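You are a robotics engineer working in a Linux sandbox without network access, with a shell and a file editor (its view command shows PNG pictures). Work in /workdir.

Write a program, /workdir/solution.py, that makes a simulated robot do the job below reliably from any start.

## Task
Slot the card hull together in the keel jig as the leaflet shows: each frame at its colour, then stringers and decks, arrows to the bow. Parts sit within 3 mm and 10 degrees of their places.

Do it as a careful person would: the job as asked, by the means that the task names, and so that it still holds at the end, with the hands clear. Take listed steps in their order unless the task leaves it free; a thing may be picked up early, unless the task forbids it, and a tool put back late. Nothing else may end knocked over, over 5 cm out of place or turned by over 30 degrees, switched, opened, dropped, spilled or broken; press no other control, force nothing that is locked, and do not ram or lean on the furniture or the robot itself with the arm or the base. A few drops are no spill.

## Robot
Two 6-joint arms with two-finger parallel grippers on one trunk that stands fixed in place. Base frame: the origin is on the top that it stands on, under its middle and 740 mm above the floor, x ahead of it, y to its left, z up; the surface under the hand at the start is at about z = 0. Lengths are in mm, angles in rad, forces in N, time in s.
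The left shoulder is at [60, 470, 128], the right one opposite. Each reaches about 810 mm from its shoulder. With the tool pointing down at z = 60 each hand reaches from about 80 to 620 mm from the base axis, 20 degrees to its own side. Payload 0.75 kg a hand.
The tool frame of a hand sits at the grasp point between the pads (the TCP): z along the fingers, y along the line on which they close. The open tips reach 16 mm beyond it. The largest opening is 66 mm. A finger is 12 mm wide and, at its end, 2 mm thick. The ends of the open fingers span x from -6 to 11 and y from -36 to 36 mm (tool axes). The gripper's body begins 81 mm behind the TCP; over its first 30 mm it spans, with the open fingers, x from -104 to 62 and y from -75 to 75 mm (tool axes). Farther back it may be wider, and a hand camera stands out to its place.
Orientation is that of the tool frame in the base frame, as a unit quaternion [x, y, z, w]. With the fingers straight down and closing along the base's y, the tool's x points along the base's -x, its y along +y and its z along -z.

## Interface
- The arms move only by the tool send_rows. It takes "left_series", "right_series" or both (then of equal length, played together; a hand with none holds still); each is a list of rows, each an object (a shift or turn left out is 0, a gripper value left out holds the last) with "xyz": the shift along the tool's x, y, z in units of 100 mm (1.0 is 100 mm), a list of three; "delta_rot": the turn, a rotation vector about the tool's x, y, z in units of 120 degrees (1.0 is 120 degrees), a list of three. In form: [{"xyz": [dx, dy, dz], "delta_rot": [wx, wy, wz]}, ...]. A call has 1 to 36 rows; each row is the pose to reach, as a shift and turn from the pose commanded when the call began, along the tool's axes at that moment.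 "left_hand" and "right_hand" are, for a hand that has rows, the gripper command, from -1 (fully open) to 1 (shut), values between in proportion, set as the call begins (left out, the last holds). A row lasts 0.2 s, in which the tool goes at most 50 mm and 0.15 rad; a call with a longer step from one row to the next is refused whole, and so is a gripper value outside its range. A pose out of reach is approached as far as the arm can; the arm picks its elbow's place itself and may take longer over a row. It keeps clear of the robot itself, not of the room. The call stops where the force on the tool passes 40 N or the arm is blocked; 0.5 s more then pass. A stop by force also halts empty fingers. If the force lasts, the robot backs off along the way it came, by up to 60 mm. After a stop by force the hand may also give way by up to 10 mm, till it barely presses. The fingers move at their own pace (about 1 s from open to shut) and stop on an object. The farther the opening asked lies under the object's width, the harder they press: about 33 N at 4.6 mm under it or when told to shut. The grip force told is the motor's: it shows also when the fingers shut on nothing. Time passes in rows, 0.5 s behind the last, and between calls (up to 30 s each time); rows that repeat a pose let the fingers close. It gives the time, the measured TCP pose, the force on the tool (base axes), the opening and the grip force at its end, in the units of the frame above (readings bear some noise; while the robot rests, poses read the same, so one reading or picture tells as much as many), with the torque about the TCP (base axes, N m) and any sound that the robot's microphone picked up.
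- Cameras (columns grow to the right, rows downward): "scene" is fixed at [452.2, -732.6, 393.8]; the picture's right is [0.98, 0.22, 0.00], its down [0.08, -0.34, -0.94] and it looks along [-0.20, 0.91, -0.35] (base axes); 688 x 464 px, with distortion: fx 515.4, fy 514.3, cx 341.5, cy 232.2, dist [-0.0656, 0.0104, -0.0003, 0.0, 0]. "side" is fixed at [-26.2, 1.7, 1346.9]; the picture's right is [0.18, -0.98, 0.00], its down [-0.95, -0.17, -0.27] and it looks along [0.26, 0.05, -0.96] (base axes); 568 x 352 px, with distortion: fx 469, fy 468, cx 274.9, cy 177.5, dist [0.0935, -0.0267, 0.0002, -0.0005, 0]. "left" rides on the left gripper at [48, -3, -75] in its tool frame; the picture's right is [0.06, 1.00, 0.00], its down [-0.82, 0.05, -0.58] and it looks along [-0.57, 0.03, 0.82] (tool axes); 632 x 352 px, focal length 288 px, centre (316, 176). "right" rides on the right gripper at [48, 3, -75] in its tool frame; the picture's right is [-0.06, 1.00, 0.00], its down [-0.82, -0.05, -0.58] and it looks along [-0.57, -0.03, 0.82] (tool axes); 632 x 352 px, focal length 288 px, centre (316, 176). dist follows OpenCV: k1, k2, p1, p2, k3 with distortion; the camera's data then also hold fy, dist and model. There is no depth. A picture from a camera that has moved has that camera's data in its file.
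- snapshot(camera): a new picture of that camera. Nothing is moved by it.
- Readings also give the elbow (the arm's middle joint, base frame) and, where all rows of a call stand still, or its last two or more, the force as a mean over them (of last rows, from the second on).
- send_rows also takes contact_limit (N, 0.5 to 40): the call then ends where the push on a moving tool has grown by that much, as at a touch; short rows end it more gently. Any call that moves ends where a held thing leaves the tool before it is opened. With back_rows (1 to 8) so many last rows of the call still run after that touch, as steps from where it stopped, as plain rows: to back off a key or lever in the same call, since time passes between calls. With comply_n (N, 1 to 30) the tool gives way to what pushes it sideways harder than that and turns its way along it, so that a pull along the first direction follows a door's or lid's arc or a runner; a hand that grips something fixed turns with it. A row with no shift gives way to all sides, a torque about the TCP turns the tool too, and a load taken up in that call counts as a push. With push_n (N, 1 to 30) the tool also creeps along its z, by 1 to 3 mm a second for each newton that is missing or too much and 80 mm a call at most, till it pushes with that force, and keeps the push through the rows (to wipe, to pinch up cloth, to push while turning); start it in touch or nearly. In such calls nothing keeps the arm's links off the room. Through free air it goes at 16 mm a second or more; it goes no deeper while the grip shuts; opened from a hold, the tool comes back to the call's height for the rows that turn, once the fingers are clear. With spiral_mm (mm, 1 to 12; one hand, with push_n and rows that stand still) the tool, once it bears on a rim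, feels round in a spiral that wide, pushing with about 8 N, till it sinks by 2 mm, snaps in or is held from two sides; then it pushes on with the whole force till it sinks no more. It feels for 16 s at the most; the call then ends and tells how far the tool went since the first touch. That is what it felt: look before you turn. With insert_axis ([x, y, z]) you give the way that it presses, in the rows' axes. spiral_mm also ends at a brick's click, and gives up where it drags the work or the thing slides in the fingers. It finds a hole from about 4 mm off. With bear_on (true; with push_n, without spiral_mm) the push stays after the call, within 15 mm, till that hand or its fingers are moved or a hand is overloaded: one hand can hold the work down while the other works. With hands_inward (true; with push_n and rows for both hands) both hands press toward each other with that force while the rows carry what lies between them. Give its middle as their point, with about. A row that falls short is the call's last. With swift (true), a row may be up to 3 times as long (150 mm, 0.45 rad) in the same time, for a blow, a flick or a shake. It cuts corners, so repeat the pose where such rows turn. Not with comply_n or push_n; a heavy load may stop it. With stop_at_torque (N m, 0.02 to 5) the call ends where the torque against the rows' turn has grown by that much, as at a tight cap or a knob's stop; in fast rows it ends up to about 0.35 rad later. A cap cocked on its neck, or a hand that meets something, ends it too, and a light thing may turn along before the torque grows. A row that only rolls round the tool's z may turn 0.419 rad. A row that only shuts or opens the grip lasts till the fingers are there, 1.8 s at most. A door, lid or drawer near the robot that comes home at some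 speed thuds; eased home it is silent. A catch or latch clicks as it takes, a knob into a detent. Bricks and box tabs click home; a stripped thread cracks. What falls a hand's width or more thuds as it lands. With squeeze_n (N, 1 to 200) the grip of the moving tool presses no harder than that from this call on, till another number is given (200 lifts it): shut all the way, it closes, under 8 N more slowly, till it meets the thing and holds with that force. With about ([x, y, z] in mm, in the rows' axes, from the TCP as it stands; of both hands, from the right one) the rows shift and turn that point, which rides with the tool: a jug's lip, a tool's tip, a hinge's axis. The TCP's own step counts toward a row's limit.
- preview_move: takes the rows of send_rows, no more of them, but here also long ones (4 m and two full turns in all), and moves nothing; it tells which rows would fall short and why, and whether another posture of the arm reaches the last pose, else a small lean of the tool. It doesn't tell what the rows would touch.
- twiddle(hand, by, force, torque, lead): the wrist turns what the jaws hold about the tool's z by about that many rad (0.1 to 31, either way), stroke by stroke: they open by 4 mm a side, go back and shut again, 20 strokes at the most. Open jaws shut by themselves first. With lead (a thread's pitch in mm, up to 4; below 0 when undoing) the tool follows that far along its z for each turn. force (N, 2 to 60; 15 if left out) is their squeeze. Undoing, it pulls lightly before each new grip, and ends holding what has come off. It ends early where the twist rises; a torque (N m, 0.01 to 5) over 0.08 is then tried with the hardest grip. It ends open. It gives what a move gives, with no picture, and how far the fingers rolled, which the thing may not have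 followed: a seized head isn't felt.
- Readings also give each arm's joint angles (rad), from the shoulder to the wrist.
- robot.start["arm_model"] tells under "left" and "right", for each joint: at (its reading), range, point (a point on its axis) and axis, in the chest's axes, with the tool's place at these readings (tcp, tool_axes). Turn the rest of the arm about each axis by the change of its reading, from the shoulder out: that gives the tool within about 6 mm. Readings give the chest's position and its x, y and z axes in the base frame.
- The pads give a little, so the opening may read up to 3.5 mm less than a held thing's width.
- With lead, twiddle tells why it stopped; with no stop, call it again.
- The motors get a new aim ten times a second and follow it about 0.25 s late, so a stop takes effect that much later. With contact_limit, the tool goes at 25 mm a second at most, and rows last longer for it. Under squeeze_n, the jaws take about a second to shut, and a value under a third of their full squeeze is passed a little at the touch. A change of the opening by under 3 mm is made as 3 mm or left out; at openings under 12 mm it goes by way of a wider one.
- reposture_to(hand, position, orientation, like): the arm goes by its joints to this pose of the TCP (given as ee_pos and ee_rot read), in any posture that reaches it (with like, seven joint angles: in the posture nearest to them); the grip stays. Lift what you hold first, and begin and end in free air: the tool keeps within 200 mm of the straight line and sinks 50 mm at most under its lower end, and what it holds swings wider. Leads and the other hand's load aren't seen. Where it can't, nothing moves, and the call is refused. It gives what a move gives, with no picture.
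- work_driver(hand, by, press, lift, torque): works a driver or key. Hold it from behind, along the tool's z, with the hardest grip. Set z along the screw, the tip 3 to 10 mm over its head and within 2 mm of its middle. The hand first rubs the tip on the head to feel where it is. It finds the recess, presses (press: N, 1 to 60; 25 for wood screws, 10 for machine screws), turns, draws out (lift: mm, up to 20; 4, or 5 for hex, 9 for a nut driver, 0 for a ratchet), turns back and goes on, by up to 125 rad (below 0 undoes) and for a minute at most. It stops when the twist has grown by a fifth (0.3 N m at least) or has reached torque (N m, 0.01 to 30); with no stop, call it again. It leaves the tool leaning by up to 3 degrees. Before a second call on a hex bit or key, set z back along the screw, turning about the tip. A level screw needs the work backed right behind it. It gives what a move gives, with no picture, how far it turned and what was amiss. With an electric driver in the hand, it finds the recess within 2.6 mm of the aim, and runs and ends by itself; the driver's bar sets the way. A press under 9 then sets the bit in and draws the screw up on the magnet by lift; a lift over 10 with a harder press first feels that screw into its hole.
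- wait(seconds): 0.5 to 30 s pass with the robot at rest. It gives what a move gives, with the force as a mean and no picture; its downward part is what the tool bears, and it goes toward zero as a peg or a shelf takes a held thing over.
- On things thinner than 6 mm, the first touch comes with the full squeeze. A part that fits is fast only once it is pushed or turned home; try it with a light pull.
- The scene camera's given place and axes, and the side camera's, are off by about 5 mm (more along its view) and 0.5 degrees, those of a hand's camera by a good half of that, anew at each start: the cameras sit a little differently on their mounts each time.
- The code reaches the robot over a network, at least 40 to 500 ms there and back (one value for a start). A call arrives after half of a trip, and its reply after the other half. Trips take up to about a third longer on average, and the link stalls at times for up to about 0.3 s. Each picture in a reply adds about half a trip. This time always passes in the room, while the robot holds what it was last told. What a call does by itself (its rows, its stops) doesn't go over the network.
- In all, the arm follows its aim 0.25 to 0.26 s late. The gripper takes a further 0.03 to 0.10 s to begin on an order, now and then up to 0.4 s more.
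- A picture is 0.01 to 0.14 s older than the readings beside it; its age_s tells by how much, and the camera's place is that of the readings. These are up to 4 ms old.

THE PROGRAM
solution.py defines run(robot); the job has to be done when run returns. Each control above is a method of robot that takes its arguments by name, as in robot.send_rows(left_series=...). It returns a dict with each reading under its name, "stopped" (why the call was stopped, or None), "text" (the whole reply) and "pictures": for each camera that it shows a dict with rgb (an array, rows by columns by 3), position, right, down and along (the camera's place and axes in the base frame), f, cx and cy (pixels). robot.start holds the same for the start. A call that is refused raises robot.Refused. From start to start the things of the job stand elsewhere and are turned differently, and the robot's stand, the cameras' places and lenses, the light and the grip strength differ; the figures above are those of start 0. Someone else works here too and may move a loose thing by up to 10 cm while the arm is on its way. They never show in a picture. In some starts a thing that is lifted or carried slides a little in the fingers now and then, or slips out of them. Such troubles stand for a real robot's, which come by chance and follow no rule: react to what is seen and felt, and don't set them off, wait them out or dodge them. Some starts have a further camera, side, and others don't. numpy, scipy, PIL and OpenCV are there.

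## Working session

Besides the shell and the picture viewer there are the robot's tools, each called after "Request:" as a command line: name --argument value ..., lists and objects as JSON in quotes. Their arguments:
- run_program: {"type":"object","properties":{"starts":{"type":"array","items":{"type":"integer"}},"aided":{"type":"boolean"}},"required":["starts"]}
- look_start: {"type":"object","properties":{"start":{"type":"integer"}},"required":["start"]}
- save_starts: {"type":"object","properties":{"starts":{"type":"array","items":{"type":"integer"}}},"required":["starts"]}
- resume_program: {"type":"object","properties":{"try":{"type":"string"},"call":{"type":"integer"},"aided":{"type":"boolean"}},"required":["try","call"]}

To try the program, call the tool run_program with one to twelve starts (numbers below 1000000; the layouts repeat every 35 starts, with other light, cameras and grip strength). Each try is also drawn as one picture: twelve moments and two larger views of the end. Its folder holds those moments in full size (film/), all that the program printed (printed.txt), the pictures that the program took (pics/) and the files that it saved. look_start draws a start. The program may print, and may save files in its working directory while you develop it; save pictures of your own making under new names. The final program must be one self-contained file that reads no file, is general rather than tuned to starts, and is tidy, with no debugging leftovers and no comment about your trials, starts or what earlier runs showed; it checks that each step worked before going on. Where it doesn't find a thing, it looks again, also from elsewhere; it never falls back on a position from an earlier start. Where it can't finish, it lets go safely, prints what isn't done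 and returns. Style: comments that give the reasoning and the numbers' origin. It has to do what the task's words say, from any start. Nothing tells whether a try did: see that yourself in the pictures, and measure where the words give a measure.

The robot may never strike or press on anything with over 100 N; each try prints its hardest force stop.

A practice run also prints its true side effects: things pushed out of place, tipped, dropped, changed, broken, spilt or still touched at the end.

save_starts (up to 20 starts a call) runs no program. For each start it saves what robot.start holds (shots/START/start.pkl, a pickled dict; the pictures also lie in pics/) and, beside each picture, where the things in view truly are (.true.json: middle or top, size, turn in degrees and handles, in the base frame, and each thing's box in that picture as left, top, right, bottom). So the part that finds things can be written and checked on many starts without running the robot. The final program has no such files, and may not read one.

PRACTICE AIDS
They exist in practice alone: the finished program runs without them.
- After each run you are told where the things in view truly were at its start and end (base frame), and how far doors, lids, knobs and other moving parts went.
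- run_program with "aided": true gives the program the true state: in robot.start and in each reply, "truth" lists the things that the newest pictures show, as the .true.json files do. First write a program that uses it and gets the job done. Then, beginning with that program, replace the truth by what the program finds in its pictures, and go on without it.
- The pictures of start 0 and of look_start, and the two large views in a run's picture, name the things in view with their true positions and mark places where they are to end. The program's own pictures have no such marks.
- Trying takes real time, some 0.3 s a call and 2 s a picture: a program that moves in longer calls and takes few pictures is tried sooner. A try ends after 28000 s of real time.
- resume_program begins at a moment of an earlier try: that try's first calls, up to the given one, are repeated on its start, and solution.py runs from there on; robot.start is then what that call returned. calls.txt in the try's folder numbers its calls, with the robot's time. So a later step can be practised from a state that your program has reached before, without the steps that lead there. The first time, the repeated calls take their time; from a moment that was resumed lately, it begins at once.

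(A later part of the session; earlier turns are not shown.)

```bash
            os.makedirs('ov',exist_ok=True)
            for p,v in views: cv2.imwrite(f"ov/{getattr(p,'no',0):03}_{getattr(v,'name','fixed')}.jpg",overlay(H,p,w,v),[1,85])
    see0=H.World.see
    def see(self,views,doubtful=(),far=False):
        before=[v.camera()[0] for p,v in views]; B=[(b,b.own()) for b in doubtful]; t0=time.process_time()
        ok=see0(self,views,doubtful,far)
        msg=f"      see {' '.join(str(getattr(p,'no',0))+getattr(v,'name','fixed')[0] for p,v in views)} {'' if ok else 'FAILED '}{tally(self,self.bench)} {time.process_time()-t0:.1f}s"
        for (p,v),c in zip(views,before):
            if hasattr(v,'mount'): d=d6(H,c@H.inv(v.mount),v.tool); msg+=f" ({np.linalg.norm(d[:3]):.1f} {np.linalg.norm(d[3:]):.1f})"
        for b,o in B: msg+=f" | {b.name.split()[0]} {tally(self,b)} by {d6(H,np.eye(4),H.inv(o)@b.own())} {where(b)}"
        print(msg)
        if not S['deep']: keep(self,views)
        return ok
    H.World.see=see
    seek0=H.World.seek
    def seek(self,views,part,guesses,*a,**k):
        if save: S['log'].note('seek',dict(no=[getattr(p,'no',0) for p,v in views],part=part.name,guesses=guesses,a=a,state=state_of(S['job']))) if len(views) else 0
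        S['deep']+=1
        try: ok=seek0(self,views,part,guesses,*a,**k)
        finally: S['deep']-=1
        if not ok: print('      SEEK FAILED',part.name)
        elif k.get('bonus'): print('      -> ',where(part),'bonus',round(float(k['bonus']()),2))
        keep(self,views); return ok
    H.World.seek=seek
    spot0=H.spot
    def spot(world,picture,viewer,part,within,*a,**k):
        m,sc=spot0(world,picture,viewer,part,within,*a,**k)
        print(f"      spot {part.name} {sc:.2f}",*(() if m is None else (m[:3,3],round(H.heading(m))))); return m,sc
    H.spot=spot
    for name in 'pick set_in let_go fit_in locate inspect pass_on feel_in recover finish retrieve hand_over lay_down press'.split():
        if hasattr(H.Job,name):
            def mk(f,name):
                def g(self,*a,**k):
                    S['job']=self
                    if name in('fit_in','set_in','recover','locate') and save and S['n']:
                        os.makedirs('ck',exist_ok=True); pickle.dump((state_of(self),dict(S,job=None,log=None,r=None)),open(f"ck/{S['n']+S['pic']}.pkl",'wb'))
                    print(name.upper(),f"[c{S['n']+S['pic']}]",*[getattr(x,'name','') for x in a],*[f"grasp {H.carry(x,H.TIP)} z {x[:3,2].round(2).tolist()}" for x in a if isinstance(x,np.ndarray) and x.shape==(4,4)],flush=True)
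                    return f(self,*a,**k)
                return g
            setattr(H.Job,name,mk(getattr(H.Job,name),name))
    init0=H.Trouble.__init__
    def init(self,*a): print('TROUBLE',*a); init0(self,*a)
    H.Trouble.__init__=init
    return S
def main(H,robot):
    S=instrument(H); t0=time.time(); c0=time.process_time(); log=S['log']=Log(robot)
    try:
        if robot.start['time']>0.5:   # resumed: /workdir/dev/resume.txt names the folder and the call
            folder,call=open('/workdir/dev/resume.txt').read().split()[:2]
            now=log.start; log.start=pickle.load(open(f'{folder}/log.pkl','rb'))[2]
            if log.start['time']>0.5: log.start=pickle.load(open(f'{folder}/first.pkl','rb'))
            pickle.dump(log.start,open('first.pkl','wb'))
            st,s=pickle.load(open(f'{folder}/ck/{call}.pkl','rb')); S.update(t=s['t'],n=s['n'],pic=s['pic'])
            def begin(job):
                restore(job,st); S['job']=job
                if os.path.exists('/workdir/dev/trial.py'): exec(open('/workdir/dev/trial.py').read(),dict(vars(H),job=job,S=S,robot=log))
            H.Job.begin=begin
        H.run(log)
    except SystemExit: pass
    except Exception: traceback.print_exc(file=sys.stdout)
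    job=S['job']; B=H.inv(job.world.base()[0])
    for p in job.parts:
        if p.anchor is not None:
            c=p.shape.corners; print('END',p.name,H.carry(B@p.place,(c.min(0)+c.max(0))/2),'off',d6(H,job.seat(p),p.place))
    print('real',round(time.time()-t0),'cpu',round(time.process_time()-c0),'sim',S['t'])
E
python3 - <<'E'
p='/workdir/src/j_job.py'; s=open(p).read()
s=s.replace('''            for _ in range(4):
                try:
                    self.fit_in(part)
                except Trouble as trouble:
                    print(f'{trouble}; trying again')
                    self.recover(part)
                if part.holder is None and self.seated(part):
                    break
            else:
                raise Trouble(f'the {part.name} is not in its place')
''','''            for attempt in itertools.count():
                if part.holder is None and self.seated(part):
                    break
                if attempt == 4:
                    raise Trouble(f'the {part.name} is not in its place')
                try:
                    self.fit_in(part)
                except Trouble as trouble:
                    print(f'{trouble}; trying again')
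                    self.recover(part)
''')
open(p,'w').write(s)
E
./mkdev.sh
cat > dev/t6.py <<'E'
# planning only: which hand/grasp for each part in the 35 layouts
from hull import *; import pickle,time,sys; from truths import truth
np.set_printoptions(suppress=True,linewidth=220,precision=1)
class R: start=pickle.load(open('../shots/0/start.pkl','rb'))
seen=set()
for s in range(35):
    T=truth(s); bx,by=T['black frame']['centre'][:2]
    J=Job(R); w=J.world; w.stand=shift(bx,by); print('start',s,'bench',bx,by)
    cols='blue yellow pink red black green purple orange teal'.split()
    J.keel.put(KEEL_REST,SNUG)
    for c,f in zip(FRAMES,J.frames): f.put(RACK_SLOTS[cols.index(c)],SNUG)
    for f,r in zip(J.stringers,STRINGER_RESTS): f.put(r,SNUG)
    for d in J.decks: t=T[d.name]; d.put(shift(t['centre'][0]-bx,t['centre'][1]-by)@turn(z=t['yaw']+90),SNUG)
    def say(p,places):
        m,h,g=J.plan(p,places); tools=[t for a in places for t in(a@g,carried(a,g))]
        if not m: return 'NONE'
        return f'{h.name[0]} ease {ease(h,tools):.2f} y {carry(g,TIP)[1]:.0f} lean {np.degrees(np.arccos(-g[2,2])):.0f} elbow {min(h.joints(t)[2] for t in tools):.2f}'
    for p in (J.parts if (bx,by) not in seen else J.decks):
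        seat=KEEL_SEAT@p.seat; a=say(p,[p.place,seat])
        if a=='NONE':
            sh=shift(0,-by,SHELF); a+=' | '+say(p,[p.place,sh])+' | '+say(p,[sh,seat])
        e=float(a.split()[2]) if not a.startswith('NONE') else 0
        if e<0.7: print(f'   {p.name:14}',a)
    seen.add((bx,by))
E
cd dev; time python3 t6.py
```

```text
start 0 bench 385.0 70.0
   keel           l ease 0.45 y 124 lean 0 elbow 0.85
   yellow frame   l ease 0.58 y 0 lean 30 elbow 0.65
   black frame    r ease 0.33 y 0 lean 35 elbow 0.47
   near stringer  l ease 0.65 y 42 lean 0 elbow 0.69
   bow deck       NONE | r ease 0.96 y -11 lean 10 elbow 0.94 | l ease 0.87 y -11 lean 10 elbow 0.76
start 1 bench 385.0 70.0
   bow deck       NONE | r ease 0.96 y -11 lean 10 elbow 0.94 | l ease 0.87 y -11 lean 10 elbow 0.76
start 2 bench 385.0 20.0
   keel           l ease 0.41 y 124 lean 10 elbow 0.76
   yellow frame   r ease 0.52 y 0 lean 25 elbow 0.49
   purple frame   l ease 0.61 y 0 lean 25 elbow 0.57
   far stringer   l ease 0.59 y 42 lean 0 elbow 0.53
   near stringer  l ease 0.44 y 42 lean 10 elbow 0.50
start 3 bench 335.0 20.0
   keel           l ease 0.39 y 82 lean 0 elbow 0.71
   yellow frame   r ease 0.66 y 0 lean 20 elbow 0.54
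   near stringer  l ease 0.62 y 42 lean 0 elbow 0.65
start 4 bench 385.0 20.0
start 5 bench 335.0 70.0
   keel           l ease 0.42 y 40 lean 0 elbow 0.77
   black frame    r ease 0.55 y 0 lean 30 elbow 0.61
   near stringer  l ease 0.68 y 0 lean 0 elbow 0.73
   bow deck       NONE | r ease 0.81 y -11 lean 0 elbow 0.90 | l ease 0.91 y -11 lean 0 elbow 0.77
   stern deck     l ease 0.33 y 10 lean 0 elbow 0.51
start 6 bench 335.0 20.0
   stern deck     NONE | l ease 0.81 y 10 lean 0 elbow 0.94 | r ease 0.92 y 10 lean 0 elbow 0.78
start 7 bench 385.0 70.0
   bow deck       NONE | r ease 0.66 y -11 lean 0 elbow 0.67 | l ease 0.87 y -11 lean 10 elbow 0.76
   stern deck     NONE | l ease 0.38 y 10 lean 0 elbow 0.57 | l ease 0.89 y 10 lean 10 elbow 0.79
start 8 bench 385.0 20.0
   stern deck     NONE | l ease 0.65 y 10 lean 0 elbow 0.66 | r ease 0.88 y 10 lean 10 elbow 0.77
start 9 bench 335.0 20.0
   bow deck       NONE | r ease 0.81 y -11 lean 0 elbow 0.90 | l ease 0.91 y -11 lean 0 elbow 0.77
   middle deck    r ease 0.67 y 0 lean 0 elbow 1.45
   stern deck     l ease 0.56 y 10 lean 20 elbow 0.86
start 10 bench 335.0 20.0
   bow deck       r ease 0.47 y -11 lean 30 elbow 0.86
   stern deck     NONE | l ease 0.66 y 10 lean 0 elbow 0.89 | r ease 0.92 y 10 lean 0 elbow 0.78
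start 11 bench 385.0 120.0
   keel           l ease 0.36 y 40 lean 0 elbow 0.65
   near stringer  l ease 0.69 y 0 lean 0 elbow 0.75
   bow deck       NONE | r ease 0.96 y -11 lean 10 elbow 0.94 | l ease 0.87 y -11 lean 10 elbow 0.76
start 12 bench 335.0 120.0
   keel           l ease 0.44 y -2 lean 0 elbow 0.83
   bow deck       NONE | r ease 0.96 y -11 lean 10 elbow 1.15 | l ease 0.91 y -11 lean 0 elbow 0.77
start 13 bench 335.0 70.0
   bow deck       NONE | r ease 1.00 y -11 lean 0 elbow 0.90 | l ease 0.91 y -11 lean 0 elbow 0.77
start 14 bench 335.0 20.0
   bow deck       NONE | r ease 0.81 y -11 lean 0 elbow 0.90 | l ease 0.91 y -11 lean 0 elbow 0.77
   stern deck     NONE | l ease 0.81 y 10 lean 0 elbow 0.94 | r ease 0.92 y 10 lean 0 elbow 0.78
start 15 bench 385.0 70.0
   bow deck       NONE | r ease 0.96 y -11 lean 10 elbow 0.94 | l ease 0.87 y -11 lean 10 elbow 0.76
   stern deck     l ease 0.56 y 10 lean 10 elbow 0.79
start 16 bench 335.0 20.0
   bow deck       NONE | r ease 0.81 y -11 lean 0 elbow 0.90 | l ease 0.91 y -11 lean 0 elbow 0.77
start 17 bench 335.0 20.0
   bow deck       r ease 0.64 y -11 lean 30 elbow 0.79
start 18 bench 335.0 20.0
   bow deck       NONE | r ease 0.81 y -11 lean 0 elbow 0.90 | l ease 0.91 y -11 lean 0 elbow 0.77
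   stern deck     NONE | l ease 0.80 y 10 lean 0 elbow 0.89 | r ease 0.92 y 10 lean 0 elbow 0.78
start 19 bench 385.0 20.0
start 20 bench 335.0 20.0
   stern deck     NONE | l ease 1.00 y 10 lean 0 elbow 0.89 | r ease 0.92 y 10 lean 0 elbow 0.78
start 21 bench 385.0 20.0
   stern deck     NONE | l ease 0.58 y 10 lean 0 elbow 0.57 | r ease 0.88 y 10 lean 10 elbow 0.77
start 22 bench 385.0 70.0
   bow deck       NONE | r ease 0.80 y -11 lean 10 elbow 0.98 | l ease 0.87 y -11 lean 10 elbow 0.76
start 23 bench 385.0 70.0
   bow deck       NONE | r ease 0.66 y -11 lean 0 elbow 0.67 | l ease 0.87 y -11 lean 10 elbow 0.76
start 24 bench 335.0 20.0
   middle deck    r ease 0.67 y 0 lean 0 elbow 1.45
start 25 bench 385.0 20.0
   stern deck     NONE | l ease 0.65 y 10 lean 0 elbow 0.66 | r ease 0.88 y 10 lean 10 elbow 0.77
start 26 bench 335.0 120.0
   bow deck       NONE | r ease 0.81 y -11 lean 0 elbow 0.90 | l ease 0.91 y -11 lean 0 elbow 0.77
start 27 bench 385.0 20.0
   bow deck       NONE | r ease 0.96 y -11 lean 10 elbow 0.94 | l ease 0.87 y -11 lean 10 elbow 0.76
start 28 bench 335.0 120.0
   bow deck       NONE | r ease 0.96 y -11 lean 10 elbow 1.15 | l ease 0.91 y -11 lean 0 elbow 0.77
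   middle deck    r ease 0.56 y 0 lean 0 elbow 0.79
start 29 bench 385.0 20.0
   bow deck       NONE | r ease 0.66 y -11 lean 0 elbow 0.67 | l ease 0.87 y -11 lean 10 elbow 0.76
   stern deck     l ease 0.40 y 10 lean 20 elbow 0.76
start 30 bench 335.0 70.0
   bow deck       NONE | r ease 0.81 y -11 lean 0 elbow 0.90 | l ease 0.91 y -11 lean 0 elbow 0.77
   stern deck     l ease 0.55 y 10 lean 0 elbow 0.62
start 31 bench 385.0 70.0
   bow deck       NONE | r ease 0.96 y -11 lean 10 elbow 0.94 | l ease 0.87 y -11 lean 10 elbow 0.76
   stern deck     l ease 0.56 y 10 lean 10 elbow 0.79
start 32 bench 335.0 20.0
   bow deck       NONE | r ease 0.81 y -11 lean 0 elbow 0.90 | l ease 0.91 y -11 lean 0 elbow 0.77
   stern deck     l ease 0.55 y 10 lean 30 elbow 1.20
start 33 bench 335.0 20.0
   bow deck       NONE | r ease 0.81 y -11 lean 0 elbow 0.90 | l ease 0.91 y -11 lean 0 elbow 0.77
start 34 bench 385.0 70.0
   bow deck       NONE | r ease 0.66 y -11 lean 0 elbow 0.67 | l ease 0.87 y -11 lean 10 elbow 0.76
real	0m18.545s
user	0m18.496s
sys	0m0.156s
```

Request:
run_program --starts '[0,5,13,30]'

```text
start 0: the program ran to its end; ended at 532 s after 446 calls; force stops 0; side effects: hf stringer0 is still touched; picture: runs/007_start0/film.png
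truly, at the start (base frame, mm): keel middle [523.0, 75.0, 36.0], turned -90.0 degrees; red frame middle [385.0, 30.0, 31.0], turned -90.0 degrees; orange frame middle [385.0, 190.0, 31.0], turned -90.0 degrees; yellow frame middle [385.0, -50.0, 31.0], turned -90.0 degrees; green frame middle [385.0, 110.0, 31.0], turned -90.0 degrees; teal frame middle [385.0, 230.0, 31.0], turned -90.0 degrees; blue frame middle [385.0, -90.0, 31.0], turned -90.0 degrees; purple frame middle [385.0, 150.0, 31.0], turned -90.0 degrees; pink frame middle [385.0, -10.0, 31.0], turned -90.0 degrees; black frame middle [385.0, 70.0, 31.0], turned -90.0 degrees; stringer middle [459.0, 70.0, 14.0], turned -90.0 degrees; stringer middle [491.0, 63.0, 14.0], turned -90.0 degrees; bow deck middle [378.0, -201.0, 10.0], turned -116.0 degrees; fore deck middle [395.0, 367.0, 10.0], turned 103.0 degrees; middle deck middle [161.0, -228.0, 10.0], turned 58.0 degrees; stern deck middle [110.0, 288.0, 10.0], turned 93.0 degrees
truly, at the end (base frame, mm): keel middle [267.0, 75.0, 44.0], turned -90.0 degrees; red frame middle [267.0, 220.0, 41.0], turned -90.0 degrees; orange frame middle [267.0, 178.0, 41.0], turned -87.0 degrees; yellow frame middle [267.0, 136.0, 41.0], turned -90.0 degrees; green frame middle [267.0, 94.0, 41.0], turned -90.0 degrees; teal frame middle [267.0, 52.0, 41.0], turned -90.0 degrees; blue frame middle [267.0, 10.0, 41.0], turned -90.0 degrees; purple frame middle [267.0, -32.0, 41.0], turned -90.0 degrees; pink frame middle [267.0, -74.0, 41.0], turned -90.0 degrees; black frame middle [267.0, -116.0, 41.0], turned -91.0 degrees; stringer middle [290.0, 32.0, 101.0], turned -90.0 degrees; stringer middle [491.0, 63.0, 14.0], turned -90.0 degrees; bow deck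 middle [378.0, -201.0, 10.0], turned -116.0 degrees; fore deck middle [395.0, 367.0, 10.0], turned 103.0 degrees; middle deck middle [161.0, -228.0, 10.0], turned 58.0 degrees; stern deck middle [110.0, 288.0, 10.0], turned 93.0 degrees
   see 170r 171l 0.67/375 0.70/410 0.2s (0.7 0.1) (0.7 0.3) | far 0.71/95 0.75/111 by [ 0.1  0.2 -0.3  0.2 -0.2 -0.1] off [ 0.6  1.8 -0.9  0.3 -1.4 -0. ]
   523.8 c437 l  4 to [-95.  -34.6  93.1] miss [ 0.7 -1.2  0.3 -0.  -0.2 -0.1] open 2.7 F [-0. -1. -9.]
      see 172r 173l 0.69/339 0.72/408 0.2s (0.3 0.1) (0.8 0.2) | far 0.72/156 0.78/103 by [-0.  -0.3  0.4 -0.2  0.2  0.1] off [ 1.6 -0.3 21.1 -0.5  1.1 -0.1]
   525.6 c440 l  2 to [-96.  -34.2  93.1] miss [ 0.6  0.6 -0.9  0.  -0.  -0.2] open 2.7 F [ 10. -20.   0.]
   527.3 c441 l  5 to [-96.  -34.2  77.1] miss [ 0.1  0.  -0.1  0.  -0.  -0.2] open 2.7 F [ 1. -3.  5.]
   528.6 c442 l  3 to [-96.  -34.2  70.1] miss [ 0.2  0.2  1.3  0.  -0.   0.1] open 2.7 F [ 2. -4.  8.]
   529.5 c443 l  1 to [-95.8 -34.   71.4] miss [ 0.9 -1.   2.7 -0.1 -0.1 -0. ] open 2.7 F [-6. 11. -3.]
      see 174r 175l 0.65/373 0.72/398 0.2s (0.1 0.1) (0.3 0.1) | far 0.73/118 0.79/104 by [ 0.1 -0.3  0.3 -0.1 -0.2 -0.1] off [ 0.5 -0.3  2.5 -0.3 -0.4 -0.1]
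TROUBLE the far stringer does not go in
the far stringer does not go in; trying again
RECOVER [c445] far stringer
   531.7 c446 l  4 to [-95.5 -34.  113.8] miss [ 0.6 -0.4  0.5 -0.1  0.  -0.1] open 2.7 F [ 2. -4. -6.]
TROUBLE the far stringer is not in its place
Traceback (most recent call last):
  File "/workdir/dev/wrap.py", line 114, in main
    H.run(log)
    ~~~~~^^^^^
  File "solution.py", line 1595, in run
    Job(robot).run()
    ~~~~~~~~~~~~~~^^
  File "solution.py", line 1584, in run
    raise Trouble(f'the {part.name} is not in its place')
<run_path>.Trouble: the far stringer is not in its place
END keel [267.8  74.7  43.8] off [-0.1  0.2 -0.4 -0.1  0.1  0.1]
END red frame [268.4 219.1  41. ] off [ 0.6 -0.4  0.7  0.4 -0.4 -0. ]
END orange frame [268.3 177.1  41.2] off [ 0.6 -0.4  0.8  0.4 -0.4 -0.3]
END yellow frame [268.3 135.4  40.9] off [ 0.5 -0.1  0.3  0.3  0.1 -0.4]
END green frame [268.3  93.4  40.9] off [ 0.5  0.   0.2  0.6 -0.  -0.3]
END teal frame [268.1  51.5  41.1] off [ 0.4 -0.   0.2  0.2  0.  -0. ]
END blue frame [267.7   9.6  41.1] off [ 0.   0.1  0.1  0.3  0.2 -0.7]
END purple frame [267.5 -32.4  41.2] off [-0.1  0.   0.1  0.3  0.1  0. ]
END pink frame [267.6 -74.4  41.2] off [-0.   0.  -0.1  0.2  0.2 -0.7]
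END black frame [ 267.  -116.3   41.3] off [-0.7  0.1 -0.1  0.1  0.6 -0.7]
END far stringer [290.8  30.1 100.4] off [ 1.1 -0.7 42.5 -0.4 -0.4 -0.3]
END near stringer [491.6  67.3  14.1] off [245.9  37.7 -43.9   0.   -1.4  -0.1]
real 933 cpu 28 sim 531.7

start 5: the program ran to its end; ended at 602 s after 455 calls; force stops 0; side effects: hf deck0 is still touched; picture: runs/007_start5/film.png
truly, at the start (base frame, mm): keel middle [473.0, 75.0, 36.0], turned -90.0 degrees; red frame middle [335.0, 30.0, 31.0], turned -90.0 degrees; orange frame middle [335.0, 190.0, 31.0], turned -90.0 degrees; yellow frame middle [335.0, -50.0, 31.0], turned -90.0 degrees; green frame middle [335.0, 110.0, 31.0], turned -90.0 degrees; teal frame middle [335.0, 230.0, 31.0], turned -90.0 degrees; blue frame middle [335.0, -90.0, 31.0], turned -90.0 degrees; purple frame middle [335.0, 150.0, 31.0], turned -90.0 degrees; pink frame middle [335.0, -10.0, 31.0], turned -90.0 degrees; black frame middle [335.0, 70.0, 31.0], turned -90.0 degrees; stringer middle [409.0, 70.0, 14.0], turned -90.0 degrees; stringer middle [441.0, 70.0, 14.0], turned -90.0 degrees; bow deck middle [357.0, -222.0, 10.0], turned 157.0 degrees; fore deck middle [377.0, 471.0, 10.0], turned -110.0 degrees; middle deck middle [153.0, -208.0, 10.0], turned -66.0 degrees; stern deck middle [149.0, 327.0, 10.0], turned 8.0 degrees
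truly, at the end (base frame, mm): keel middle [217.0, 74.0, 44.0], turned -90.0 degrees; red frame middle [217.0, 219.0, 41.0], turned -90.0 degrees; orange frame middle [217.0, 177.0, 41.0], turned -90.0 degrees; yellow frame middle [217.0, 135.0, 41.0], turned -89.0 degrees; green frame middle [217.0, 93.0, 41.0], turned -89.0 degrees; teal frame middle [217.0, 51.0, 41.0], turned -89.0 degrees; blue frame middle [217.0, 10.0, 41.0], turned -90.0 degrees; purple frame middle [217.0, -32.0, 41.0], turned -90.0 degrees; pink frame middle [217.0, -75.0, 41.0], turned -90.0 degrees; black frame middle [217.0, -116.0, 41.0], turned -90.0 degrees; stringer middle [239.0, 31.0, 58.0], turned -90.0 degrees; stringer middle [195.0, 31.0, 58.0], turned -90.0 degrees; bow deck middle [218.0, 230.0, 102.0], turned -90.0 degrees; fore deck middle [377.0, 471.0, 10.0], turned -110.0 degrees; middle deck middle [153.0, -208.0, 10.0], turned -66.0 degrees; stern deck middle [149.0, 327.0, 10.0], turned 8.0 degrees
72/419 0.1s (0.4 0.0) (0.1 0.1) | bow 0.49/77 0.52/151 by [-0.1  0.7  1.   3.3 -0.1 -0. ] off [ 2.2 -1.3  4.4  2.7 -1.1  0.1]
   599.5 c452 l  3 to [-116.9  153.4  105.8] miss [-2.1 -0.4  0.6 -0.2 -0.  -0.2] open 21.1 F [  6. -13.  -1.]
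      see 176r 177l 0.67/322 0.74/423 0.1s (0.2 0.0) (0.1 0.1) | bow 0.40/77 0.53/157 by [ 0.  -0.1  0.1  0.1 -0.2  0.1] off [-0.8 -0.2 14.1  0.1  0.1  0. ]
      see 176r 177l 0.67/322 0.74/423 0.1s (0.2 0.0) (0.1 0.1) | bow 0.41/77 0.53/158 by [ 0.  -0.1  0.2  0.1 -0.2  0.1] off [-0.8 -0.2 14.2  0.2  0.1  0.1]
      see 176r 177l 0.67/322 0.74/422 0.1s (0.2 0.0) (0.1 0.1) | bow 0.41/77 0.52/157 by [ 0.  -0.1  0.2  0.  -0.2  0.1] off [-0.8 -0.2 14.2  0.1  0.1  0. ]
      see 176r 177l 0.67/322 0.74/423 0.1s (0.2 0.0) (0.1 0.1) | bow 0.41/77 0.53/158 by [ 0.  -0.1  0.2  0.  -0.2  0.1] off [-0.8 -0.2 14.2  0.1  0.1  0. ]
      SEEK FAILED bow deck
TROUBLE the cameras do not make out the bow deck in the hand
the cameras do not make out the bow deck in the hand; trying again
RECOVER [c454] bow deck
   601.6 c455 l  2 to [-118.3  153.1  115.1] miss [ 0.5 -0.2  0.3  0.2 -0.  -0.2] open 21.1 F [  1.   1. -11.]
TROUBLE the bow deck is not in its place
Traceback (most recent call last):
  File "/workdir/dev/wrap.py", line 114, in main
    H.run(log)
    ~~~~~^^^^^
  File "solution.py", line 1595, in run
    Job(robot).run()
    ~~~~~~~~~~~~~~^^
  File "solution.py", line 1584, in run
    raise Trouble(f'the {part.name} is not in its place')
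<run_path>.Trouble: the bow deck is not in its place
END keel [213.8  74.1  43.8] off [ 0.  -0.1 -0.1  0.   0.5 -0.1]
END red frame [213.8 219.2  40.8] off [ 0.1  0.1 -0.2  0.  -0.9  0.2]
END orange frame [213.8 177.2  40.7] off [ 0.   0.2 -0.2  0.2 -0.7 -0.2]
END yellow frame [213.5 135.3  40.8] off [-0.1  0.3 -0.1  0.1 -0.5  0.1]
END green frame [213.5  93.2  40.8] off [-0.1  0.1 -0.   0.1 -0.4  0.1]
END teal frame [213.6  51.4  40.7] off [ 0.2  0.3 -0.1  0.  -0.6  0.8]
END blue frame [213.6   9.6  40.7] off [ 0.2  0.5  0.  -0.1 -0.5 -0.3]
END purple frame [213.5 -32.3  40.7] off [ 0.3  0.6  0.1  0.1 -0.6  0.3]
END pink frame [213.5 -74.3  40.7] off [ 0.4  0.7  0.1  0.1 -0.6 -0.3]
END black frame [ 213.2 -116.4   40.4] off [ 0.1  0.5 -0.1  0.2 -0.5 -0.2]
END far stringer [235.7  31.1  57.5] off [-0.   1.1  0.   0.1 -0.8  0.2]
END near stringer [191.4  32.1  57.4] off [-0.7  1.9 -0.6 -0.1  2.3  0.2]
END bow deck [213.8 229.7  98.2] off [-0.8 -0.3 22.7  0.3 -0.1 -0.3]
real 1030 cpu 32 sim 601.6

start 13: the program ran to its end; ended at 588 s after 478 calls; force stops 0; side effects: hf stringer0 is still touched; picture: runs/007_start13/film.png
truly, at the start (base frame, mm): keel middle [473.0, 75.0, 36.0], turned -90.0 degrees; red frame middle [335.0, 30.0, 31.0], turned -90.0 degrees; orange frame middle [335.0, 190.0, 31.0], turned -90.0 degrees; yellow frame middle [335.0, -50.0, 31.0], turned -90.0 degrees; green frame middle [335.0, 110.0, 31.0], turned -90.0 degrees; teal frame middle [335.0, 230.0, 31.0], turned -90.0 degrees; blue frame middle [335.0, -90.0, 31.0], turned -90.0 degrees; purple frame middle [335.0, 150.0, 31.0], turned -90.0 degrees; pink frame middle [335.0, -10.0, 31.0], turned -90.0 degrees; black frame middle [335.0, 70.0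, 31.0], turned -90.0 degrees; stringer middle [409.0, 70.0, 14.0], turned -90.0 degrees; stringer middle [441.0, 70.0, 14.0], turned -90.0 degrees; bow deck middle [295.0, -247.0, 10.0], turned 78.0 degrees; fore deck middle [271.0, 407.0, 10.0], turned -32.0 degrees; middle deck middle [138.0, -271.0, 10.0], turned -72.0 degrees; stern deck middle [115.0, 129.0, 10.0], turned 46.0 degrees
truly, at the end (base frame, mm): keel middle [217.0, 76.0, 44.0], turned -90.0 degrees; red frame middle [217.0, 220.0, 41.0], turned -90.0 degrees; orange frame middle [217.0, 179.0, 41.0], turned -85.0 degrees; yellow frame middle [217.0, 137.0, 41.0], turned -90.0 degrees; green frame middle [217.0, 95.0, 41.0], turned -90.0 degrees; teal frame middle [217.0, 53.0, 41.0], turned -90.0 degrees; blue frame middle [217.0, 11.0, 41.0], turned -90.0 degrees; purple frame middle [217.0, -31.0, 41.0], turned -90.0 degrees; pink frame middle [217.0, -73.0, 41.0], turned -90.0 degrees; black frame middle [217.0, -115.0, 41.0], turned -91.0 degrees; stringer middle [240.0, 36.0, 102.0], turned -90.0 degrees; stringer middle [441.0, 70.0, 14.0], turned -90.0 degrees; bow deck middle [295.0, -247.0, 10.0], turned 78.0 degrees; fore deck middle [271.0, 407.0, 10.0], turned -32.0 degrees; middle deck middle [138.0, -271.0, 10.0], turned -72.0 degrees; stern deck middle [115.0, 129.0, 10.0], turned 46.0 degrees
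     see 179r 180l 0.70/408 0.71/597 0.1s (0.3 0.1) (0.6 0.1) | far 0.73/102 0.75/112 by [ 0.  -0.3 -0.3 -0.1 -0.1 -0.1] off [ 0.2  1.7 -1.   0.  -0.6 -0.1]
   580.3 c469 l  4 to [-96.  -40.3  92. ] miss [ 0.3  0.3  0.8 -0.   0.1 -0.1] open 2.9 F [-1.  0. -9.]
      see 181r 182l 0.70/373 0.71/616 0.1s (0.4 0.1) (0.2 0.1) | far 0.77/152 0.77/111 by [-0.   0.2  0.4  0.   0.1  0. ] off [ 0.8  1.7 21.6 -0.   0.3 -0.1]
   582.0 c472 l  2 to [-96.2 -40.4  91.8] miss [ 1.3 -1.4  1.3 -0.3 -0.1  0. ] open 2.9 F [-2.  6.  2.]
   583.8 c473 l  6 to [-96.2 -40.4  75.8] miss [-0.7  0.6 -0.6 -0.2 -0.1  0.1] open 2.9 F [ 2. -1.  6.]
   585.0 c474 l  3 to [-96.2 -40.4  68.8] miss [ 0.9  1.5  1.2 -0.3 -0.2  0. ] open 2.9 F [ 1. -3.  8.]
   585.9 c475 l  1 to [-95.3 -38.9  70. ] miss [ 0.3  0.1 -0.2  0.  -0.2  0. ] open 2.9 F [-0. -0. -1.]
      see 183r 184l 0.70/409 0.70/609 0.1s (0.9 0.1) (0.4 0.1) | far 0.74/95 0.72/112 by [ 0.  -0.5 -0.9 -0.  -0.  -0.1] off [ 0.4  2.4 -1.  -0.3 -2.  -0.3]
TROUBLE the far stringer does not go in
the far stringer does not go in; trying again
RECOVER [c477] far stringer
   588.2 c478 l  5 to [-95.1 -37.4 113.9] miss [-0.5  0.5  1.1  0.2  0.   0. ] open 2.9 F [-0.  0. -8.]
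TROUBLE the far stringer is not in its place
Traceback (most recent call last):
  File "/workdir/dev/wrap.py", line 114, in main
    H.run(log)
    ~~~~~^^^^^
  File "solution.py", line 1595, in run
    Job(robot).run()
    ~~~~~~~~~~~~~~^^
  File "solution.py", line 1584, in run
    raise Trouble(f'the {part.name} is not in its place')
<run_path>.Trouble: the far stringer is not in its place
END keel [219.   78.   44.3] off [ 0.   0.3 -0.6 -0.2  1.4 -0.1]
END red frame [217.2 222.2  42.2] off [-0.3 -0.5  1.4  0.5 -1.9 -0. ]
END orange frame [217.4 180.3  42. ] off [-0.4 -0.5  1.   0.4 -1.5  0.2]
END yellow frame [217.9 139.   41.7] off [-0.2  0.1  0.6  0.3 -1.4 -0.1]
END green frame [218.2  96.9  41.7] off [-0.1  0.1  0.5  0.4 -1.4  0.2]
END teal frame [218.6  55.1  41.6] off [ 0.1  0.3  0.2  0.3 -1.3  0.3]
END blue frame [219.   13.1  41.6] off [ 0.2  0.1  0.1  0.  -1.2 -0.1]
END purple frame [219.3 -28.8  41.5] off [ 0.5  0.4 -0.2  0.3 -1.2  0.4]
END pink frame [219.6 -70.8  41.5] off [ 0.4  0.4 -0.3  0.2 -1.   0.3]
END black frame [ 219.4 -112.6   41.6] off [-0.2  0.8 -0.4  0.7 -0.5 -0.7]
END far stringer [240.7  37.1 102.1] off [-0.1  2.9 44.1 -0.1 -2.  -0.3]
END near stringer [442.4  73.8  16. ] off [245.3  38.5 -44.3   0.2  -2.8   0.1]
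real 1030 cpu 28 sim 588.2

start 30: the program ran to its end; ended at 664 s after 436 calls; force stops 0; side effects: none; picture: runs/007_start30/film.png
truly, at the start (base frame, mm): keel middle [473.0, 75.0, 36.0], turned -90.0 degrees; red frame middle [335.0, 30.0, 31.0], turned -90.0 degrees; orange frame middle [335.0, 190.0, 31.0], turned -90.0 degrees; yellow frame middle [335.0, -50.0, 31.0], turned -90.0 degrees; green frame middle [335.0, 110.0, 31.0], turned -90.0 degrees; teal frame middle [335.0, 230.0, 31.0], turned -90.0 degrees; blue frame middle [335.0, -90.0, 31.0], turned -90.0 degrees; purple frame middle [335.0, 150.0, 31.0], turned -90.0 degrees; pink frame middle [335.0, -10.0, 31.0], turned -90.0 degrees; black frame middle [335.0, 70.0, 31.0], turned -90.0 degrees; stringer middle [409.0, 70.0, 14.0], turned -90.0 degrees; stringer middle [455.0, 77.0, 14.0], turned -90.0 degrees; bow deck middle [472.0, -245.0, 10.0], turned 167.0 degrees; fore deck middle [333.0, 458.0, 10.0], turned -111.0 degrees; middle deck middle [240.0, -221.0, 10.0], turned -99.0 degrees; stern deck middle [79.0, 268.0, 10.0], turned 103.0 degrees
truly, at the end (base frame, mm): keel middle [218.0, 76.0, 44.0], turned -90.0 degrees; red frame middle [218.0, 221.0, 41.0], turned -90.0 degrees; orange frame middle [218.0, 179.0, 41.0], turned -90.0 degrees; yellow frame middle [218.0, 137.0, 41.0], turned -89.0 degrees; green frame middle [218.0, 95.0, 41.0], turned -89.0 degrees; teal frame middle [218.0, 53.0, 41.0], turned -89.0 degrees; blue frame middle [218.0, 11.0, 41.0], turned -89.0 degrees; purple frame middle [218.0, -31.0, 41.0], turned -90.0 degrees; pink frame middle [218.0, -73.0, 41.0], turned -90.0 degrees; black frame middle [218.0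, -115.0, 41.0], turned -90.0 degrees; stringer middle [241.0, 33.0, 57.0], turned -90.0 degrees; stringer middle [455.0, 77.0, 14.0], turned -90.0 degrees; bow deck middle [472.0, -245.0, 10.0], turned 167.0 degrees; fore deck middle [333.0, 458.0, 10.0], turned -111.0 degrees; middle deck middle [240.0, -221.0, 10.0], turned -99.0 degrees; stern deck middle [79.0, 268.0, 10.0], turned 103.0 degrees
91 0.70/623 0.1s (0.7 0.1) (0.9 0.2) | far 0.78/160 0.68/134 by [-0.1 -0.2  0.3  0.3  0.1  0.1] off [ 2.7 -1.6 22.5 -0.1  1.7 -0.1]
   651.6 c426 l  2 to [-96.1 -40.3  93.8] miss [ 0.8  0.   0.1  0.  -0.1 -0.1] open 2.9 F [ 10. -20.   1.]
   653.7 c427 l  6 to [-96.1 -40.3  77.8] miss [-0.4  0.7  0.7 -0.1 -0.2  0.3] open 2.9 F [ 1. -3.  6.]
   655.2 c428 l  3 to [-96.1 -40.3  70.8] miss [ 0.1  0.6  0.7 -0.1 -0.2  0.2] open 2.9 F [ 1. -3.  6.]
   656.5 c429 l  1 to [-95.9 -39.8  71.4] miss [ 0.2  0.5  0.1  0.2 -0.   0. ] open 2.9 F [-2.  3. -3.]
      see 167r 168l 0.72/355 0.69/615 0.1s (0.8 0.1) (0.8 0.2) | far 0.77/99 0.64/132 by [ 0.1 -1.  -0.3 -0.2 -0.2 -0.1] off [ 0.4  0.8 -0.9 -0.1 -1.2 -0.1]
LET_GO [c431] left far stringer
   659.9 c432 l  5 to [-95.2 -38.4  71.6] miss [-0.2  0.1  0.3 -0.1 -0.1 -0. ] open 15.9 F [-3.  5. -3.]
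   661.4 c433 l  3 to [-95.3 -38.3  87. ] miss [ 0.7 -0.9  2.6 -0.4 -0.1 -0.1] open 15.9 F [ 4. -8. -5.]
   663.0 c434 l  3 to [-94.6 -39.2 113.8] miss [ 0.3  0.4  0.1  0.2 -0.   0.1] open 15.9 F [-1.  2. -9.]
      see 169r 170l 0.71/441 0.67/630 0.1s (0.5 0.1) (1.1 0.1) | far 0.78/118 0.68/113 by [ 0.9  0.2 -0.4  0.   0.1  0.1] off [ 1.3  1.  -1.3 -0.1 -1.2 -0. ]
TROUBLE the far stringer is not in its place
Traceback (most recent call last):
  File "/workdir/dev/wrap.py", line 114, in main
    H.run(log)
    ~~~~~^^^^^
  File "solution.py", line 1595, in run
    Job(robot).run()
    ~~~~~~~~~~~~~~^^
  File "solution.py", line 1584, in run
    raise Trouble(f'the {part.name} is not in its place')
<run_path>.Trouble: the far stringer is not in its place
END keel [217.8  74.7  42.3] off [-0.1  0.4 -0.6 -0.2  1.1 -0.1]
END red frame [218.6 218.5  39.8] off [ 0.1 -1.   1.2  0.4 -1.5  0.3]
END orange frame [218.2 176.8  39.9] off [ 0.  -0.8  1.1  0.4 -1.2 -0.2]
END yellow frame [217.9 135.2  39.6] off [ 0.1 -0.4  0.5  0.2 -1.1  0.2]
END green frame [217.8  93.4  39.6] off [ 0.4 -0.3  0.4  0.3 -1.1  0. ]
END teal frame [217.3  51.6  39.6] off [ 0.2  0.   0.2  0.3 -0.9  0.3]
END blue frame [217.1   9.7  39.7] off [ 0.4  0.   0.   0.1 -0.9  0.1]
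END purple frame [216.8 -32.4  39.7] off [ 0.6  0.  -0.1  0.3 -0.9 -0.1]
END pink frame [216.6 -74.2  39.8] off [ 0.9  0.2 -0.2  0.3 -1.2 -0.3]
END black frame [ 216. -116.   40.] off [ 0.2  0.5 -0.2  0.4 -0.1  0. ]
END far stringer [240.8  31.6  54.7] off [ 1.3  1.  -1.3 -0.1 -1.2 -0. ]
END near stringer [441.5  71.7  11.5] off [246.   42.9 -43.9   0.2  -1.5   0.1]
real 1060 cpu 27 sim 663.0
```

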